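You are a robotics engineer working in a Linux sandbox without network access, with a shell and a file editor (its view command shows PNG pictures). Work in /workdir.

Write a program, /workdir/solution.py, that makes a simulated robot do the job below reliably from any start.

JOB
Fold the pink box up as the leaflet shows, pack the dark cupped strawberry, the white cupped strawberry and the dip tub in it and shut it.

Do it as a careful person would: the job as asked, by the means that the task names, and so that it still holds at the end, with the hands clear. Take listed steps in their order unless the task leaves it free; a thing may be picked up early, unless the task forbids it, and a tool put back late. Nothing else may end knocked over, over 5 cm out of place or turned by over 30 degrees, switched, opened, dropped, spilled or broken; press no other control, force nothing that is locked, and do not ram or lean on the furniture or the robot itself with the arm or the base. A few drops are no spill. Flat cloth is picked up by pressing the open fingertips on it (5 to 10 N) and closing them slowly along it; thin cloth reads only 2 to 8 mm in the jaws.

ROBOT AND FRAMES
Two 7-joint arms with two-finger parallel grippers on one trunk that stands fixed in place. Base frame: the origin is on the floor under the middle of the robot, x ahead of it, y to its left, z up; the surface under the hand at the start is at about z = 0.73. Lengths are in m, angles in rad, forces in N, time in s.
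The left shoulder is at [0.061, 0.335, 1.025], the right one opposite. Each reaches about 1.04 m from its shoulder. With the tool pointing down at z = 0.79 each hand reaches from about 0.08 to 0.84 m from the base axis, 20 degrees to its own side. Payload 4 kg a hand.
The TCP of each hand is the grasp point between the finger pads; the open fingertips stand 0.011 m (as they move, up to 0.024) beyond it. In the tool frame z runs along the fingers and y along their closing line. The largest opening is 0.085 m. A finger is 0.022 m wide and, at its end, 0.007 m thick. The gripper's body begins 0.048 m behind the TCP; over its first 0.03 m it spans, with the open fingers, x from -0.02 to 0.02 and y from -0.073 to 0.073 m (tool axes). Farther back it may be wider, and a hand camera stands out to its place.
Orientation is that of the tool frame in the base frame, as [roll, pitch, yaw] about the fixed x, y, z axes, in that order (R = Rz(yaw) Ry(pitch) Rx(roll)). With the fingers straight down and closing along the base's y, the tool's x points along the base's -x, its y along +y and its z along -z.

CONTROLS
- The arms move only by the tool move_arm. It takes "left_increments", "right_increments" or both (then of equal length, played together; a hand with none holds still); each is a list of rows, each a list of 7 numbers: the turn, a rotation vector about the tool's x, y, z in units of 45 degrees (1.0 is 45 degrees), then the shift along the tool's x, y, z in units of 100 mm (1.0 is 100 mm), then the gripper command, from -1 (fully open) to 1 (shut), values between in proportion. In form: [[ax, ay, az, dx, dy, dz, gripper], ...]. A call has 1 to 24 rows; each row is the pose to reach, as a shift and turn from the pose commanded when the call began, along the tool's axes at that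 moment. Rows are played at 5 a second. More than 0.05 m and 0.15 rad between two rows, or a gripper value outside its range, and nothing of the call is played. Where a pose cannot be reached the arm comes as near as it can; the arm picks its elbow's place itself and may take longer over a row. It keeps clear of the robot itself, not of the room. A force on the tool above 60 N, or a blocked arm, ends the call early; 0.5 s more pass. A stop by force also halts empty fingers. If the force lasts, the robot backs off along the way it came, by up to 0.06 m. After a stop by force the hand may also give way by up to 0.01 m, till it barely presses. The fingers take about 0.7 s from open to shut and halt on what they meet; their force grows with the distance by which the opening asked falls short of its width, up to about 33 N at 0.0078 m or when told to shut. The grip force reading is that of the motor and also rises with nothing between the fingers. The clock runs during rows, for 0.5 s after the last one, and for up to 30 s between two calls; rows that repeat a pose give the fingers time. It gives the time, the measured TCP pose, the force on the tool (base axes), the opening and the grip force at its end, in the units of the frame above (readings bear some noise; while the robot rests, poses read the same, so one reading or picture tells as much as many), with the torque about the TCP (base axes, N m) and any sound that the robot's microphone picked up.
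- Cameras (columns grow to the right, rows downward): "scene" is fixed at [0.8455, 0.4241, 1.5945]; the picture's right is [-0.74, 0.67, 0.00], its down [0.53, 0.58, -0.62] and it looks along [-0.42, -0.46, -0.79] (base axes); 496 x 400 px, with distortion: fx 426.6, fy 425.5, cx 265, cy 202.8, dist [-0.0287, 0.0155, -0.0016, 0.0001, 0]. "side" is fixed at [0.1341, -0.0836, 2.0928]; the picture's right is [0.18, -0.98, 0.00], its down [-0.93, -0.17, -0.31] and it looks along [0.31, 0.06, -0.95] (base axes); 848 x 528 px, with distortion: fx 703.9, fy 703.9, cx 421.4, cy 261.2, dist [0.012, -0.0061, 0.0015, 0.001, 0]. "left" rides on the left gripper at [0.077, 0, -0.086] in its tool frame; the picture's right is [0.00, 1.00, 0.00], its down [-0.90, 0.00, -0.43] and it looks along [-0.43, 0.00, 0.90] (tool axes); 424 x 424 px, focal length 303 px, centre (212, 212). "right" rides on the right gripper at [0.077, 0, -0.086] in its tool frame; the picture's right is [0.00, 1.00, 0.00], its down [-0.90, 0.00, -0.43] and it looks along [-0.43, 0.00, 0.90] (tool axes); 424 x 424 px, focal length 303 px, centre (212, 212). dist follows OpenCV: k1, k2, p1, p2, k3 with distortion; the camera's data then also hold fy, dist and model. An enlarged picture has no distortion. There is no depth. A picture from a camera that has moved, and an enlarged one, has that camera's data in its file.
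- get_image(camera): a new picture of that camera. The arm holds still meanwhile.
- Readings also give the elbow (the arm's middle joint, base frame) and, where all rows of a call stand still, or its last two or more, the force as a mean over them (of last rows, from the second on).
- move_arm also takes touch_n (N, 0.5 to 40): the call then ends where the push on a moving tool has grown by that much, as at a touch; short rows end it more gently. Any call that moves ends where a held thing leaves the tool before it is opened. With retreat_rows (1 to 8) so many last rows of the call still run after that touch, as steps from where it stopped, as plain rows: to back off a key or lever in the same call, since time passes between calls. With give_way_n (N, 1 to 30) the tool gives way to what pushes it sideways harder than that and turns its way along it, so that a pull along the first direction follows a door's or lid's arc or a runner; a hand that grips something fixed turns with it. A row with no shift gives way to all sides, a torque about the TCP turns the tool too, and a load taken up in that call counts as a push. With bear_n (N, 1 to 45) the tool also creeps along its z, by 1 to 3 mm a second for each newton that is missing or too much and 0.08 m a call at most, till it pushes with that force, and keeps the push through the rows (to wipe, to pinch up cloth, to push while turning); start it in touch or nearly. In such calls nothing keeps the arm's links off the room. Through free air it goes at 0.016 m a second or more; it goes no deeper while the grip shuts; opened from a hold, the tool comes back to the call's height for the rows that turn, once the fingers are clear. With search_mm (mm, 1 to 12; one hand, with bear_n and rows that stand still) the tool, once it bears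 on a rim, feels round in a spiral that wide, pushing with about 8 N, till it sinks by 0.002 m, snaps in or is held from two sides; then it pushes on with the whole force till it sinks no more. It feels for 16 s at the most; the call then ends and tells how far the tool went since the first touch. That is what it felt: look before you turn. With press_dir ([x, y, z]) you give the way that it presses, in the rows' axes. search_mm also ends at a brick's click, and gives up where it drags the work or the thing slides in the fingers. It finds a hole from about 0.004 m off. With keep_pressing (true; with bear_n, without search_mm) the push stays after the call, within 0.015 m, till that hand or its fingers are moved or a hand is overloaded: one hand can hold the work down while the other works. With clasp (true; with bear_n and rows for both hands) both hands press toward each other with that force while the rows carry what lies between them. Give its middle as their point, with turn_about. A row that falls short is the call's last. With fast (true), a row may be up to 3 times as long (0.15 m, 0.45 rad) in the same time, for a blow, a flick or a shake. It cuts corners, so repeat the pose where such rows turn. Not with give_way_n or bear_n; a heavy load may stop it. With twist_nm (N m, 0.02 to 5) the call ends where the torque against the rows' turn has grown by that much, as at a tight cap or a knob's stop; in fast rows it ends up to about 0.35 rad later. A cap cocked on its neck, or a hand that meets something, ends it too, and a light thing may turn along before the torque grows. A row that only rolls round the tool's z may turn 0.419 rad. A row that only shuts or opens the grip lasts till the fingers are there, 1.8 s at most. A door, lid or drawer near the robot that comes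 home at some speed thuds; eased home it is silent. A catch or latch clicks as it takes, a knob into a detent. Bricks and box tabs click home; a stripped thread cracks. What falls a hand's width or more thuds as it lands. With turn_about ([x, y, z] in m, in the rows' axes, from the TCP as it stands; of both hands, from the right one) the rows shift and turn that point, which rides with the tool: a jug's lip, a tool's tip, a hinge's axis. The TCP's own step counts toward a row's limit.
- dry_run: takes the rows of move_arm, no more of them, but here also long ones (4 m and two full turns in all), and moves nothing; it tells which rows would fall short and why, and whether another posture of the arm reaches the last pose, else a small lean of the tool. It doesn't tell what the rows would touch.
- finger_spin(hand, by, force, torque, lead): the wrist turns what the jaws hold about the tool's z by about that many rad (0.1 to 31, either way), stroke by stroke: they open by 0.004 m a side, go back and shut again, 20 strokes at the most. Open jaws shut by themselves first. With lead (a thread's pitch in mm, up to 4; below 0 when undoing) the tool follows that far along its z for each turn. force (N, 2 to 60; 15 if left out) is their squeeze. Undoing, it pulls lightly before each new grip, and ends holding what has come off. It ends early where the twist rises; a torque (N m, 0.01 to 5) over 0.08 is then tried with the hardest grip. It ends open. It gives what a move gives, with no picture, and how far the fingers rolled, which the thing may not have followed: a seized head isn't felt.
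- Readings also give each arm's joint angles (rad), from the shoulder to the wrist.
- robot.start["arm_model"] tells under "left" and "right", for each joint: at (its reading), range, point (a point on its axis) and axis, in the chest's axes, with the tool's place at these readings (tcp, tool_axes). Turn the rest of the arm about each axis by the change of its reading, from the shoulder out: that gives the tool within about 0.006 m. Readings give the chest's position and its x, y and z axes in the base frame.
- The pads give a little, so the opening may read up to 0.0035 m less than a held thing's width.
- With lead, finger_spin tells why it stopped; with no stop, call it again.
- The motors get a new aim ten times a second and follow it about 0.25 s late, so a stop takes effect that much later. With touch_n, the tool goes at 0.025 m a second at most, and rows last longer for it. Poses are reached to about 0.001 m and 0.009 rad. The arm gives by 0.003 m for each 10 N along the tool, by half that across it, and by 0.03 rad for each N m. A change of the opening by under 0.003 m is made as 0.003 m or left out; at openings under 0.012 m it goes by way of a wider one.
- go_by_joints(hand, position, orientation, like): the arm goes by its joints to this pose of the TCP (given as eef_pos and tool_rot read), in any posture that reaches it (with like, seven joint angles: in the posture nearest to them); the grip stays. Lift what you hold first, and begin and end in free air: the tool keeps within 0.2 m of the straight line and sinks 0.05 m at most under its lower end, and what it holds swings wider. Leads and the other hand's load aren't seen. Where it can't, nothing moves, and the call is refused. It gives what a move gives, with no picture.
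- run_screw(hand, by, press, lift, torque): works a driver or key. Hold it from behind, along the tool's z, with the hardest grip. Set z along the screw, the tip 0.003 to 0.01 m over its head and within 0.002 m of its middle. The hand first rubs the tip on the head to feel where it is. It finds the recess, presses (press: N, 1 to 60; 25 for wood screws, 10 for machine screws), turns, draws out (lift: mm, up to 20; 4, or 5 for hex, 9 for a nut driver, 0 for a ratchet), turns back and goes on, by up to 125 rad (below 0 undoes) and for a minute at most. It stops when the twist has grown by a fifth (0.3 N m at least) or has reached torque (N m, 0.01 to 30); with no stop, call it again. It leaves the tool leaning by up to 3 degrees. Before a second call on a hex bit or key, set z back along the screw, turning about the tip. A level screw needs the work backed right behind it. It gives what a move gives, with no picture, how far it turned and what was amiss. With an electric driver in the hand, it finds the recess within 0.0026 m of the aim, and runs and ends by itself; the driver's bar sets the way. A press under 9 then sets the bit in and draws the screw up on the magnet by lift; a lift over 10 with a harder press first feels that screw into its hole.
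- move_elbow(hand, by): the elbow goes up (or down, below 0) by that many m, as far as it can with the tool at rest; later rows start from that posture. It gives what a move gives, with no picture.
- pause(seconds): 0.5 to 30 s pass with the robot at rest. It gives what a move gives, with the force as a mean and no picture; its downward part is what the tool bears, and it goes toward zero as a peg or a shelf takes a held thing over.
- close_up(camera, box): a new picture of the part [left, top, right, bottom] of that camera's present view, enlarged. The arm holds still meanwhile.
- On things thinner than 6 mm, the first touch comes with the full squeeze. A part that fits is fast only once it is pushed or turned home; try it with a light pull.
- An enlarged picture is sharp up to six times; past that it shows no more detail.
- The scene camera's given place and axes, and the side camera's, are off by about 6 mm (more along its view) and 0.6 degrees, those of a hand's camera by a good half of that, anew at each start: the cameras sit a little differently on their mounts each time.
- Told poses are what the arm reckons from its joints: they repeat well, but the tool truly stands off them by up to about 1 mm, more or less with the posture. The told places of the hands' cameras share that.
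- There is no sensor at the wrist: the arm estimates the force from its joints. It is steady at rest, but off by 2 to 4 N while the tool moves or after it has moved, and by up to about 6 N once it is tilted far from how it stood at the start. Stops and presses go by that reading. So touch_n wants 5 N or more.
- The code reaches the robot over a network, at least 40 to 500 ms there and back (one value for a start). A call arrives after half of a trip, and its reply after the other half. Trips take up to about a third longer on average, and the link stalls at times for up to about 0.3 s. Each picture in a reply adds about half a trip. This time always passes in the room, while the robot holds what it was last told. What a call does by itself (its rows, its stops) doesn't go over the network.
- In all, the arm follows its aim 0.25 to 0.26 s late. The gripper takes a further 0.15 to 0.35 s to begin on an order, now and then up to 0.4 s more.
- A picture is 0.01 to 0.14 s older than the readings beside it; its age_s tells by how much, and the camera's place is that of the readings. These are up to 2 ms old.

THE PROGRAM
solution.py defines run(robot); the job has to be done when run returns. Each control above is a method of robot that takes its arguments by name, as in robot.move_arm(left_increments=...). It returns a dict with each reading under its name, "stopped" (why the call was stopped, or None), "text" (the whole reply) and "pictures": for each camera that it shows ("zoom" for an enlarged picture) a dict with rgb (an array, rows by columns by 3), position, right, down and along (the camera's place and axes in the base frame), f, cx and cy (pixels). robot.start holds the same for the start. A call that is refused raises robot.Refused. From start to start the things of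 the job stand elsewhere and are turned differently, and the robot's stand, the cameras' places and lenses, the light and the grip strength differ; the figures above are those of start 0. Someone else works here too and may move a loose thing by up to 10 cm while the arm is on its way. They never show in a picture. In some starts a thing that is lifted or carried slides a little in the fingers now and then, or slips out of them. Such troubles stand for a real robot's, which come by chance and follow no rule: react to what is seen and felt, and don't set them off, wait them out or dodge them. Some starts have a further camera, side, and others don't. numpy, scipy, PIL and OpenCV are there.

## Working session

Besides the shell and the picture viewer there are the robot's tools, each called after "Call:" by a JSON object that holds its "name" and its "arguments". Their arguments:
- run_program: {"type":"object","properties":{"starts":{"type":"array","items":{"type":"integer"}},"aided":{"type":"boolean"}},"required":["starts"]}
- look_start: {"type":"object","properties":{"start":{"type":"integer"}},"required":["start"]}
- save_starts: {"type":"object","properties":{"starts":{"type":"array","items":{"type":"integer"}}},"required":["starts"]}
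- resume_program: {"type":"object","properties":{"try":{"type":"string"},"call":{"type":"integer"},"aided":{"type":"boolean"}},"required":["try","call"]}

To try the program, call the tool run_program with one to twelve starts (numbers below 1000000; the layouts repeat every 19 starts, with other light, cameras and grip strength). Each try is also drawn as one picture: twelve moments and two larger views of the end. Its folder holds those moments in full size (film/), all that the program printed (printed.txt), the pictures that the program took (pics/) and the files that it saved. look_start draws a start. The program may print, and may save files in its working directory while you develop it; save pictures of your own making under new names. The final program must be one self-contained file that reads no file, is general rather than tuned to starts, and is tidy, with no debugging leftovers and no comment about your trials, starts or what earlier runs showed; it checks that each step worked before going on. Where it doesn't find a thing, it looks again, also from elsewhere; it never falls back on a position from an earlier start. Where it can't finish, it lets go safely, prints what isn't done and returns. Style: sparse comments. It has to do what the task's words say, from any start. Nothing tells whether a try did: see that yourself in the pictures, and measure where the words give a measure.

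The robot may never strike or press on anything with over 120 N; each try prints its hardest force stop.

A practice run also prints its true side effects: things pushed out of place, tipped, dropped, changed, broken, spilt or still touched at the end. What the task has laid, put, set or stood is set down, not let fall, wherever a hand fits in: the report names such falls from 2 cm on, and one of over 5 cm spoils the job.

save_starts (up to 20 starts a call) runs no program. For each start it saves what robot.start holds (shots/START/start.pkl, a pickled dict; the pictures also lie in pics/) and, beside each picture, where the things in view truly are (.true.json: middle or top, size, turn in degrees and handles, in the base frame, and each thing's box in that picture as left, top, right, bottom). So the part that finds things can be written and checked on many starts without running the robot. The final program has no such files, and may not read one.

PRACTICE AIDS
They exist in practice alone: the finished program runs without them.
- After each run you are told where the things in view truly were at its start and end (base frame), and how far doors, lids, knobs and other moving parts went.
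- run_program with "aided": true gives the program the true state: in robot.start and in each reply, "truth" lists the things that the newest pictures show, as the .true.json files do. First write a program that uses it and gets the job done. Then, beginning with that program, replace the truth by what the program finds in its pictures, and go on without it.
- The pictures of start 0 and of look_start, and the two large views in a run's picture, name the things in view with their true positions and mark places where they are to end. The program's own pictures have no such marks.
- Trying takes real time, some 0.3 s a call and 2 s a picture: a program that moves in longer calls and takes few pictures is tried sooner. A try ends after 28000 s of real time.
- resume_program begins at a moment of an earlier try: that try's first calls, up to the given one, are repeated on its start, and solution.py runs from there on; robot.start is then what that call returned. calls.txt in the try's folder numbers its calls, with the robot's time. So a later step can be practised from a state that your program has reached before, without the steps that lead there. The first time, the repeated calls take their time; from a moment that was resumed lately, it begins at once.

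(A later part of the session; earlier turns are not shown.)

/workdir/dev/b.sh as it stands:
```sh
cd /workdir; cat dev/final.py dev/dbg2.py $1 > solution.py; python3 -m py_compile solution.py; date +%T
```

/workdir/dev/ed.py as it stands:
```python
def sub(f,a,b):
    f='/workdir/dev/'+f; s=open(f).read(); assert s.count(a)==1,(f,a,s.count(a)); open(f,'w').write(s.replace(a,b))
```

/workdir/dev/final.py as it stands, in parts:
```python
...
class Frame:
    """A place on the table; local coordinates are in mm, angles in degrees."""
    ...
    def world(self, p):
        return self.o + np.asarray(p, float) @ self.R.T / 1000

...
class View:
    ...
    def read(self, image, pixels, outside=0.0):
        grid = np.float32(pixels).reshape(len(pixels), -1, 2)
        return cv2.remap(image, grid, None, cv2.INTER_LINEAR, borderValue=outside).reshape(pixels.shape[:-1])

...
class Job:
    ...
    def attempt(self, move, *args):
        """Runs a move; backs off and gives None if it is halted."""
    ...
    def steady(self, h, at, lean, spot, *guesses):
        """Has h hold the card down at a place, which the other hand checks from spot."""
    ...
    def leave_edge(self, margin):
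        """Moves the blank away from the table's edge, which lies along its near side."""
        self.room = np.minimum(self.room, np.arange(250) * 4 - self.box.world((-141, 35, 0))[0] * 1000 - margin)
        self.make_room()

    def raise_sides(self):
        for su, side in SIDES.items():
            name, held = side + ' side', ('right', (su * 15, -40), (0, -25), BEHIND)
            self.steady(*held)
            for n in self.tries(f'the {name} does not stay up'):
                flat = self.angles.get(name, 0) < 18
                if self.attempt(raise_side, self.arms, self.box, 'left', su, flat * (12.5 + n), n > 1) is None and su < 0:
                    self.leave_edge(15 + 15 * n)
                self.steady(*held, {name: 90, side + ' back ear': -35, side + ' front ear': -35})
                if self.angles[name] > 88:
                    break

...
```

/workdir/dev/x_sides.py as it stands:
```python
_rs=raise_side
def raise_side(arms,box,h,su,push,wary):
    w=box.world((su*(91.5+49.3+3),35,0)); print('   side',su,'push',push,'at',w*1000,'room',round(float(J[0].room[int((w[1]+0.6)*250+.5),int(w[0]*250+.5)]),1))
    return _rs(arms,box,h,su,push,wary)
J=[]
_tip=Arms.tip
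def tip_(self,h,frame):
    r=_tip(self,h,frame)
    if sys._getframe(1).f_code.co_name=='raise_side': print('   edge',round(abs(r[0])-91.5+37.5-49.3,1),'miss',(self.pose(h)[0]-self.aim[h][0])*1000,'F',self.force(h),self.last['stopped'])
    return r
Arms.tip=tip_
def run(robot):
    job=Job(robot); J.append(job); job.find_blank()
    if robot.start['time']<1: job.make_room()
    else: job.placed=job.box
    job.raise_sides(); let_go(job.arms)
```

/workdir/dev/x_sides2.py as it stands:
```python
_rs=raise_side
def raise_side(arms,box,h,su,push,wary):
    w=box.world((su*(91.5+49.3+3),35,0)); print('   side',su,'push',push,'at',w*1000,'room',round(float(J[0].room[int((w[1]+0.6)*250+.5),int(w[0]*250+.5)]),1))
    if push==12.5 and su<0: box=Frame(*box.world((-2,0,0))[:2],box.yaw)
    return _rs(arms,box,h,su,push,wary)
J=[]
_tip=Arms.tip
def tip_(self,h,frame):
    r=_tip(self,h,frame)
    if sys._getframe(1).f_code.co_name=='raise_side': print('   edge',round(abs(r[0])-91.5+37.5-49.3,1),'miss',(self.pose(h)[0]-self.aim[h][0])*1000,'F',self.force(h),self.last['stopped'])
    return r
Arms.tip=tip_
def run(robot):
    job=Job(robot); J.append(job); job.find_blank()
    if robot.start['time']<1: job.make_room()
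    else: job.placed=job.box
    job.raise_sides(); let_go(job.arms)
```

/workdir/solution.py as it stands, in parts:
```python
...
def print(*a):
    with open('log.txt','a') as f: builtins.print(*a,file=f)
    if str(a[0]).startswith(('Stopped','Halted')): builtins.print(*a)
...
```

Call:
{"name": "resume_program", "arguments": {"try": "093_start542084", "call": 22}}

```text
start 542084: the program ran to its end; ended at 192 s after 68 calls; force stops 0; side effects: none; picture: runs/098_start542084/film.png
truly, at the start (base frame, m): pink box middle [0.418, -0.07, 0.731], turned -3.0 degrees; dark cupped strawberry middle [0.506, -0.324, 0.752], turned -170.0 degrees; pink box inside top [0.418, -0.068, 0.733], turned -3.0 degrees; white cupped strawberry middle [0.575, -0.311, 0.752], turned -170.0 degrees; dip tub middle [0.643, -0.298, 0.749], turned 100.0 degrees; order tray middle [0.575, -0.311, 0.735], turned 100.0 degrees; pink box right back ear middle [0.539, 0.025, 0.731], turned to 0.0 degrees (shut 90.0, open 0.0); pink box right side middle [0.534, -0.076, 0.731], turned to 0.0 degrees (shut 90.0, open 0.0); box leaflet middle [0.798, 0.013, 0.863], turned -94.0 degrees; pink box back wall middle [0.424, 0.031, 0.731], turned to -0.0 degrees (shut 90.0, open 0.0); pink box inner wall middle [0.411, -0.226, 0.731], turned to 0.0 degrees (shut 90.0, open 0.0); pink box right lid wing middle [0.534, 0.125, 0.731], turned to 0.0 degrees (shut 90.0, open 0.0); pink box right front ear middle [0.529, -0.178, 0.731], turned to -0.0 degrees (shut 90.0, open 0.0); pink box wall top middle [0.412, -0.199, 0.731], turned to -0.0 degrees (shut 90.0, open 0.0); pink box lid middle [0.428, 0.127, 0.731], turned to 0.0 degrees (shut 90.0, open 0.0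); pink box front wall middle [0.413, -0.171, 0.731], turned to -0.0 degrees (shut 90.0, open 0.0)
truly, at the end (base frame, m): pink box middle [0.444, -0.048, 0.731], turned -1.0 degrees; dark cupped strawberry middle [0.506, -0.324, 0.752], turned -170.0 degrees; pink box inside top [0.444, -0.046, 0.733], turned -1.0 degrees; white cupped strawberry middle [0.575, -0.311, 0.752], turned -170.0 degrees; dip tub middle [0.643, -0.298, 0.749], turned 100.0 degrees; pink box front wall middle [0.442, -0.149, 0.732], turned to 0.1 degrees (shut 90.0, open 0.0); pink box wall top middle [0.441, -0.177, 0.732], turned to -0.0 degrees (shut 90.0, open 0.0); pink box right side middle [0.534, -0.05, 0.756], turned to 93.4 degrees (shut 90.0, open 0.0); pink box right front ear middle [0.552, -0.145, 0.757], turned to -42.1 degrees (shut 90.0, open 0.0); pink box inner wall middle [0.441, -0.204, 0.732], turned to -0.0 degrees (shut 90.0, open 0.0); pink box left side middle [0.354, -0.046, 0.756], turned to 94.2 degrees (shut 90.0, open 0.0); pink box left front ear middle [0.332, -0.14, 0.757], turned to -43.8 degrees (shut 90.0, open 0.0); pink box back wall middle [0.446, 0.053, 0.731], turned to 0.0 degrees (shut 90.0, open 0.0); pink box right back ear middle [0.555, 0.043, 0.757], turned to -42.1 degrees (shut 90.0, open 0.0); pink box left back ear middle [0.338, 0.048, 0.757], turned to -43.8 degrees (shut 90.0, open 0.0); pink box lid middle [0.449, 0.149, 0.731], turned to -0.0 degrees (shut 90.0, open 0.0)
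truly, parts that move: pink box right back ear turns from 90 (shut) to 0 (open) degrees: 0 at the start, -76.9 to 0.1 on the way, -42.1 at the end; pink box right side turns from 90 (shut) to 0 (open) degrees: 0 at the start, 0 to 160.4 on the way, 93.4 at the end; pink box back wall turns from 90 (shut) to 0 (open) degrees: -0 at the start, -0 to 0.2 on the way, 0 at the end; pink box inner wall turns from 90 (shut) to 0 (open) degrees: 0 at the start, 0 to 0 on the way, -0 at the end; pink box right lid wing turns from 90 (shut) to 0 (open) degrees: 0 at the start, 0 to 0.2 on the way, 0.2 at the end; pink box right front ear turns from 90 (shut) to 0 (open) degrees: -0 at the start, -76.9 to -0 on the way, -42.1 at the end; pink box wall top turns from 90 (shut) to 0 (open) degrees: -0 at the start, -0 to -0 on the way, -0 at the end; pink box lid turns from 90 (shut) to 0 (open) degrees: 0 at the start, -0.1 to 0 on the way, -0 at the end
```

```bash
cd /workdir && cat runs/098_start542084/log.txt | cut -c1-200
```

```text
88 v7 look 1.00  err  
99 v8 look 1.00  err  
   side -1 push 12.5 at [302.6  -6.5 730. ] room 12.0
   edge -2.4 miss [-1.4  0.2  1.3] F [-3.3  0.6  1.8] None
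127 v9 look 1.00  err  ls=19/nan lfe=-1/nan lbe=-25/nan
   side -1 push 0.0 at [305.2  -5.  730. ] room 12.0
147 v10 look 1.00  err  ls=94/nan lfe=-43/nan lbe=-45/nan
150 v11 look 1.00  err  
161 v12 look 1.00  err  
   side 1 push 12.5 at [592.2 -18.7 730. ] room 88.0
   edge -1.3 miss [ 2.5 -1.   1.1] F [5.6 0.5 0.2] None
190 v13 look 1.00  err  rs=93/nan rfe=-42/nan rbe=-43/nan
```

```bash
cd /workdir && sed -i 's/(-2,0,0)/(-5,0,0)/' dev/x_sides2.py && sh dev/b.sh dev/x_sides2.py
```

```text
11:24:15
```

Call:
{"name": "resume_program", "arguments": {"try": "093_start542084", "call": 22}}

```text
start 542084: the program ran to its end; ended at 202 s after 72 calls; force stops 0; side effects: none; picture: runs/099_start542084/film.png
truly, at the start (base frame, m): pink box middle [0.418, -0.07, 0.731], turned -3.0 degrees; dark cupped strawberry middle [0.506, -0.324, 0.752], turned -170.0 degrees; pink box inside top [0.418, -0.068, 0.733], turned -3.0 degrees; white cupped strawberry middle [0.575, -0.311, 0.752], turned -170.0 degrees; dip tub middle [0.643, -0.298, 0.749], turned 100.0 degrees; order tray middle [0.575, -0.311, 0.735], turned 100.0 degrees; pink box right back ear middle [0.539, 0.025, 0.731], turned to 0.0 degrees (shut 90.0, open 0.0); pink box right side middle [0.534, -0.076, 0.731], turned to 0.0 degrees (shut 90.0, open 0.0); box leaflet middle [0.798, 0.013, 0.863], turned -94.0 degrees; pink box back wall middle [0.424, 0.031, 0.731], turned to -0.0 degrees (shut 90.0, open 0.0); pink box inner wall middle [0.411, -0.226, 0.731], turned to 0.0 degrees (shut 90.0, open 0.0); pink box right lid wing middle [0.534, 0.125, 0.731], turned to 0.0 degrees (shut 90.0, open 0.0); pink box right front ear middle [0.529, -0.178, 0.731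], turned to -0.0 degrees (shut 90.0, open 0.0); pink box wall top middle [0.412, -0.199, 0.731], turned to -0.0 degrees (shut 90.0, open 0.0); pink box lid middle [0.428, 0.127, 0.731], turned to 0.0 degrees (shut 90.0, open 0.0); pink box front wall middle [0.413, -0.171, 0.731], turned to -0.0 degrees (shut 90.0, open 0.0)
truly, at the end (base frame, m): pink box middle [0.445, -0.048, 0.731], turned -2.0 degrees; dark cupped strawberry middle [0.506, -0.324, 0.752], turned -170.0 degrees; pink box inside top [0.445, -0.047, 0.733], turned -2.0 degrees; white cupped strawberry middle [0.575, -0.311, 0.752], turned -170.0 degrees; dip tub middle [0.643, -0.298, 0.749], turned 100.0 degrees; pink box front wall middle [0.442, -0.15, 0.732], turned to 0.1 degrees (shut 90.0, open 0.0); pink box wall top middle [0.441, -0.178, 0.732], turned to -0.0 degrees (shut 90.0, open 0.0); pink box right side middle [0.535, -0.052, 0.756], turned to 93.3 degrees (shut 90.0, open 0.0); pink box right front ear middle [0.551, -0.147, 0.757], turned to -41.5 degrees (shut 90.0, open 0.0); pink box inner wall middle [0.44, -0.205, 0.732], turned to -0.0 degrees (shut 90.0, open 0.0); pink box left side middle [0.355, -0.045, 0.756], turned to 94.0 degrees (shut 90.0, open 0.0); pink box left front ear middle [0.332, -0.139, 0.757], turned to -43.2 degrees (shut 90.0, open 0.0); pink box back wall middle [0.448, 0.053, 0.732], turned to -0.0 degrees (shut 90.0, open 0.0); pink box right back ear middle [0.556, 0.042, 0.757], turned to -41.5 degrees (shut 90.0, open 0.0); pink box left back ear middle [0.34, 0.048, 0.757], turned to -43.2 degrees (shut 90.0, open 0.0); pink box lid middle [0.452, 0.149, 0.731], turned to -0.0 degrees (shut 90.0, open 0.0)
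truly, parts that move: pink box right back ear turns from 90 (shut) to 0 (open) degrees: 0 at the start, -76.2 to 0.1 on the way, -41.5 at the end; pink box right side turns from 90 (shut) to 0 (open) degrees: 0 at the start, 0 to 160.2 on the way, 93.3 at the end; pink box back wall turns from 90 (shut) to 0 (open) degrees: -0 at the start, -0 to 0.1 on the way, -0 at the end; pink box inner wall turns from 90 (shut) to 0 (open) degrees: 0 at the start, 0 to 0 on the way, -0 at the end; pink box right lid wing turns from 90 (shut) to 0 (open) degrees: 0 at the start, 0 to 0.2 on the way, 0.2 at the end; pink box right front ear turns from 90 (shut) to 0 (open) degrees: -0 at the start, -76.2 to -0 on the way, -41.5 at the end; pink box wall top turns from 90 (shut) to 0 (open) degrees: -0 at the start, -0 to -0 on the way, -0 at the end; pink box lid turns from 90 (shut) to 0 (open) degrees: 0 at the start, -0.1 to 0 on the way, -0 at the end
```

```bash
cd /workdir && cat runs/099_start542084/log.txt | cut -c1-200
```

```text
88 v7 look 1.00  err  
99 v8 look 1.00  err  
   side -1 push 12.5 at [302.3  -6.7 730. ] room 12.0
   edge -0.0 miss [-3.8 -0.5  1.1] F [-6.3 -0.5  0.7] None
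128 v9 look 1.00  err  ls=2/nan lfe=-0/nan lbe=-31/nan
   side -1 push 13.5 at [303.1  -6.  730. ] room 12.0
   edge -0.6 miss [-3.1 -0.2  0.9] F [-5.6  1.1  2.9] None
157 v10 look 1.00  err  ls=94/nan lfe=-42/nan lbe=-44/nan
161 v11 look 1.00  err  
171 v12 look 1.00  err  
   side 1 push 12.5 at [593.6 -21.  730. ] room 88.0
   edge -1.7 miss [ 2.  -1.6  1. ] F [ 4.5  0.  -0.7] None
199 v13 look 1.00  err  rs=93/nan rfe=-41/nan rbe=-42/nan
```

```bash
cd /workdir && python3 - <<'E'
import sys; sys.path.insert(0,'dev')
from ed import sub
sub('final.py','''                if self.attempt(raise_side, self.arms, self.box, 'left', su, flat * (12.5 + n), n > 1) is None and su < 0:
                    self.leave_edge(15 + 15 * n)
''','''                if flat and n and su < 0:
                    self.leave_edge(15 * n)
                    self.steady(*held)
                self.attempt(raise_side, self.arms, self.box, 'left', su, flat * (12.5 + n), n == 2)
''')
sub('final.py','''        """Moves the blank away from the table's edge, which lies along its near side."""
''','''        """Slides the blank farther in; a table's edge just beyond the near side catches the finger."""
''')
E
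sh dev/b.sh dev/x_sides2.py
```

```text
11:26:47
```

Call:
{"name": "resume_program", "arguments": {"try": "093_start542084", "call": 22}}

```text
start 542084: the program ran to its end; ended at 192 s after 68 calls; force stops 0; side effects: none; picture: runs/100_start542084/film.png
truly, at the start (base frame, m): pink box middle [0.418, -0.07, 0.731], turned -3.0 degrees; dark cupped strawberry middle [0.506, -0.324, 0.752], turned -170.0 degrees; pink box inside top [0.418, -0.068, 0.733], turned -3.0 degrees; white cupped strawberry middle [0.575, -0.311, 0.752], turned -170.0 degrees; dip tub middle [0.643, -0.298, 0.749], turned 100.0 degrees; order tray middle [0.575, -0.311, 0.735], turned 100.0 degrees; pink box right back ear middle [0.539, 0.025, 0.731], turned to 0.0 degrees (shut 90.0, open 0.0); pink box right side middle [0.534, -0.076, 0.731], turned to 0.0 degrees (shut 90.0, open 0.0); box leaflet middle [0.798, 0.013, 0.863], turned -94.0 degrees; pink box back wall middle [0.424, 0.031, 0.731], turned to -0.0 degrees (shut 90.0, open 0.0); pink box inner wall middle [0.411, -0.226, 0.731], turned to 0.0 degrees (shut 90.0, open 0.0); pink box right lid wing middle [0.534, 0.125, 0.731], turned to 0.0 degrees (shut 90.0, open 0.0); pink box right front ear middle [0.529, -0.178, 0.731], turned to -0.0 degrees (shut 90.0, open 0.0); pink box wall top middle [0.412, -0.199, 0.731], turned to -0.0 degrees (shut 90.0, open 0.0); pink box lid middle [0.428, 0.127, 0.731], turned to 0.0 degrees (shut 90.0, open 0.0); pink box front wall middle [0.413, -0.171, 0.731], turned to -0.0 degrees (shut 90.0, open 0.0)
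truly, at the end (base frame, m): pink box middle [0.443, -0.048, 0.731], turned -1.0 degrees; dark cupped strawberry middle [0.506, -0.324, 0.752], turned -170.0 degrees; pink box inside top [0.443, -0.046, 0.733], turned -1.0 degrees; white cupped strawberry middle [0.575, -0.311, 0.752], turned -170.0 degrees; dip tub middle [0.643, -0.298, 0.749], turned 100.0 degrees; pink box front wall middle [0.441, -0.149, 0.732], turned to 0.1 degrees (shut 90.0, open 0.0); pink box right side middle [0.533, -0.049, 0.756], turned to 93.5 degrees (shut 90.0, open 0.0); pink box wall top middle [0.441, -0.177, 0.732], turned to -0.0 degrees (shut 90.0, open 0.0); pink box right front ear middle [0.551, -0.145, 0.757], turned to -42.2 degrees (shut 90.0, open 0.0); pink box inner wall middle [0.44, -0.204, 0.732], turned to -0.0 degrees (shut 90.0, open 0.0); pink box left side middle [0.354, -0.046, 0.756], turned to 94.2 degrees (shut 90.0, open 0.0); pink box left front ear middle [0.332, -0.14, 0.757], turned to -43.9 degrees (shut 90.0, open 0.0); pink box back wall middle [0.445, 0.054, 0.732], turned to 0.0 degrees (shut 90.0, open 0.0); pink box right back ear middle [0.553, 0.044, 0.757], turned to -42.2 degrees (shut 90.0, open 0.0); pink box left back ear middle [0.336, 0.047, 0.757], turned to -43.9 degrees (shut 90.0, open 0.0); pink box lid middle [0.447, 0.15, 0.732], turned to -0.1 degrees (shut 90.0, open 0.0)
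truly, parts that move: pink box right back ear turns from 90 (shut) to 0 (open) degrees: 0 at the start, -77.1 to 0.1 on the way, -42.2 at the end; pink box right side turns from 90 (shut) to 0 (open) degrees: 0 at the start, 0 to 160.5 on the way, 93.5 at the end; pink box back wall turns from 90 (shut) to 0 (open) degrees: -0 at the start, -0 to 0.2 on the way, 0 at the end; pink box inner wall turns from 90 (shut) to 0 (open) degrees: 0 at the start, 0 to 0 on the way, -0 at the end; pink box right lid wing turns from 90 (shut) to 0 (open) degrees: 0 at the start, 0 to 0.2 on the way, 0.2 at the end; pink box right front ear turns from 90 (shut) to 0 (open) degrees: -0 at the start, -77.1 to -0 on the way, -42.2 at the end; pink box wall top turns from 90 (shut) to 0 (open) degrees: -0 at the start, -0 to -0 on the way, -0 at the end; pink box lid turns from 90 (shut) to 0 (open) degrees: 0 at the start, -0.1 to 0 on the way, -0.1 at the end
```

```bash
cd /workdir && cat runs/100_start542084/log.txt | cut -c1-200
```

```text
88 v7 look 1.00  err  
99 v8 look 1.00  err  
   side -1 push 12.5 at [302.8  -6.5 730. ] room 12.0
   edge -3.3 miss [-0.6  0.6  1.5] F [-1.1  1.5  2.2] None
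127 v9 look 1.00  err  ls=19/nan lfe=-2/nan lbe=-24/nan
   side -1 push 0.0 at [303.5  -6.1 730. ] room 12.0
146 v10 look 1.00  err  ls=94/nan lfe=-43/nan lbe=-45/nan
150 v11 look 1.00  err  
161 v12 look 1.00  err  
   side 1 push 12.5 at [591.  -17.3 730. ] room 91.2
   edge -1.5 miss [ 2.3 -1.6  1. ] F [ 5.4 -0.5  0.7] None
189 v13 look 1.00  err  rs=93/nan rfe=-42/nan rbe=-43/nan
```

```bash
cd /workdir && python3 - <<'E'
s=open('dev/x_sides.py').read()
s=s.replace("    return _rs(","    if push==12.5 and su<0:\n        box=Frame(*box.world((-4,0,0))[:2],box.yaw); box.o[2]-=0.0015\n    return _rs(")
open('dev/x_sides2.py','w').write(s)
E
sh dev/b.sh dev/x_sides2.py
```

```text
11:29:08
```

Call:
{"name": "resume_program", "arguments": {"try": "093_start542084", "call": 22}}

```text
start 542084: the program ran to its end; ended at 215 s after 84 calls; force stops 0; side effects: none; picture: runs/101_start542084/film.png
truly, at the start (base frame, m): pink box middle [0.418, -0.07, 0.731], turned -3.0 degrees; dark cupped strawberry middle [0.506, -0.324, 0.752], turned -170.0 degrees; pink box inside top [0.418, -0.068, 0.733], turned -3.0 degrees; white cupped strawberry middle [0.575, -0.311, 0.752], turned -170.0 degrees; dip tub middle [0.643, -0.298, 0.749], turned 100.0 degrees; order tray middle [0.575, -0.311, 0.735], turned 100.0 degrees; pink box right back ear middle [0.539, 0.025, 0.731], turned to 0.0 degrees (shut 90.0, open 0.0); pink box right side middle [0.534, -0.076, 0.731], turned to 0.0 degrees (shut 90.0, open 0.0); box leaflet middle [0.798, 0.013, 0.863], turned -94.0 degrees; pink box back wall middle [0.424, 0.031, 0.731], turned to -0.0 degrees (shut 90.0, open 0.0); pink box inner wall middle [0.411, -0.226, 0.731], turned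 to 0.0 degrees (shut 90.0, open 0.0); pink box right lid wing middle [0.534, 0.125, 0.731], turned to 0.0 degrees (shut 90.0, open 0.0); pink box right front ear middle [0.529, -0.178, 0.731], turned to -0.0 degrees (shut 90.0, open 0.0); pink box wall top middle [0.412, -0.199, 0.731], turned to -0.0 degrees (shut 90.0, open 0.0); pink box lid middle [0.428, 0.127, 0.731], turned to 0.0 degrees (shut 90.0, open 0.0); pink box front wall middle [0.413, -0.171, 0.731], turned to -0.0 degrees (shut 90.0, open 0.0)
truly, at the end (base frame, m): pink box middle [0.473, 0.0, 0.731], turned -2.0 degrees; dark cupped strawberry middle [0.506, -0.324, 0.752], turned -170.0 degrees; pink box inside top [0.473, 0.002, 0.733], turned -2.0 degrees; white cupped strawberry middle [0.575, -0.311, 0.752], turned -170.0 degrees; dip tub middle [0.643, -0.298, 0.749], turned 100.0 degrees; pink box front wall middle [0.471, -0.101, 0.732], turned to 0.1 degrees (shut 90.0, open 0.0); pink box right side middle [0.563, -0.002, 0.756], turned to 93.4 degrees (shut 90.0, open 0.0); pink box wall top middle [0.47, -0.129, 0.732], turned to -0.0 degrees (shut 90.0, open 0.0); pink box right front ear middle [0.58, -0.098, 0.757], turned to -41.7 degrees (shut 90.0, open 0.0); pink box inner wall middle [0.469, -0.157, 0.732], turned to -0.0 degrees (shut 90.0, open 0.0); pink box left side middle [0.383, 0.002, 0.756], turned to 93.8 degrees (shut 90.0, open 0.0); pink box left front ear middle [0.361, -0.092, 0.757], turned to -42.9 degrees (shut 90.0, open 0.0); pink box back wall middle [0.476, 0.101, 0.732], turned to 0.0 degrees (shut 90.0, open 0.0); pink box right back ear middle [0.584, 0.091, 0.757], turned to -41.7 degrees (shut 90.0, open 0.0); pink box left back ear middle [0.367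, 0.096, 0.757], turned to -42.9 degrees (shut 90.0, open 0.0); pink box lid middle [0.479, 0.197, 0.732], turned to -0.0 degrees (shut 90.0, open 0.0)
truly, parts that move: pink box right back ear turns from 90 (shut) to 0 (open) degrees: 0 at the start, -76.5 to 0.2 on the way, -41.7 at the end; pink box right side turns from 90 (shut) to 0 (open) degrees: 0 at the start, 0 to 160.3 on the way, 93.4 at the end; pink box back wall turns from 90 (shut) to 0 (open) degrees: -0 at the start, -0 to 0.1 on the way, 0 at the end; pink box inner wall turns from 90 (shut) to 0 (open) degrees: 0 at the start, 0 to 0 on the way, -0 at the end; pink box right lid wing turns from 90 (shut) to 0 (open) degrees: 0 at the start, 0 to 0.2 on the way, 0.2 at the end; pink box right front ear turns from 90 (shut) to 0 (open) degrees: -0 at the start, -76.5 to -0 on the way, -41.7 at the end; pink box wall top turns from 90 (shut) to 0 (open) degrees: -0 at the start, -0 to -0 on the way, -0 at the end; pink box lid turns from 90 (shut) to 0 (open) degrees: 0 at the start, -0.1 to 0 on the way, -0 at the end
Halted: the finger has met the table's edge
```

```bash
cd /workdir && cat runs/101_start542084/log.txt | cut -c1-200
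```

```text
88 v7 look 1.00  err  
99 v8 look 1.00  err  
   side -1 push 12.5 at [302.6  -6.5 730. ] room 12.0
   edge 4.0 miss [-7.7 -0.3  0.8] F [-10.6  -0.9   2.3] None
Halted: the finger has met the table's edge
112 v9 look 1.00  err  ls=-0/nan lfe=-0/nan lbe=-31/nan
127 v10 look 1.00 MOVED [26.6 49.1  0.6] err  
129 v11 look 1.00  err  
140 v12 look 1.00  err  
   side -1 push 13.5 at [330.1  40.1 730. ] room 11.6
   edge -0.9 miss [-2.8 -0.3  0.7] F [-6.2 -0.8  1. ] None
169 v13 look 1.00  err  ls=94/nan lfe=-42/nan lbe=-44/nan
173 v14 look 1.00  err  
184 v15 look 1.00  err  
   side 1 push 12.5 at [621.5  29.3 730. ] room 68.8
   edge -1.8 miss [ 1.9 -1.9  0.8] F [ 3.4 -1.5  1.1] None
212 v16 look 1.00  err  rs=93/nan rfe=-41/nan rbe=-42/nan
```

```bash
cd /workdir && cp dev/final.py solution.py && awk 'length>120' solution.py && python3 -m py_compile solution.py && python3 - <<'E'
import random
random.seed(1135)
L=list(range(19)); random.shuffle(L)
S=[random.randrange(1000,52000)*19+l for l in L]
print(S, L)
E
```

```text
[808202, 653458, 25348, 872662, 726423, 416386, 794858, 335977, 540715, 905545, 719575, 389763, 437782, 330684, 958331, 596264, 173588, 86901, 72749] [18, 10, 2, 11, 15, 1, 12, 0, 13, 5, 7, 16, 3, 8, 9, 6, 4, 14, 17]
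```

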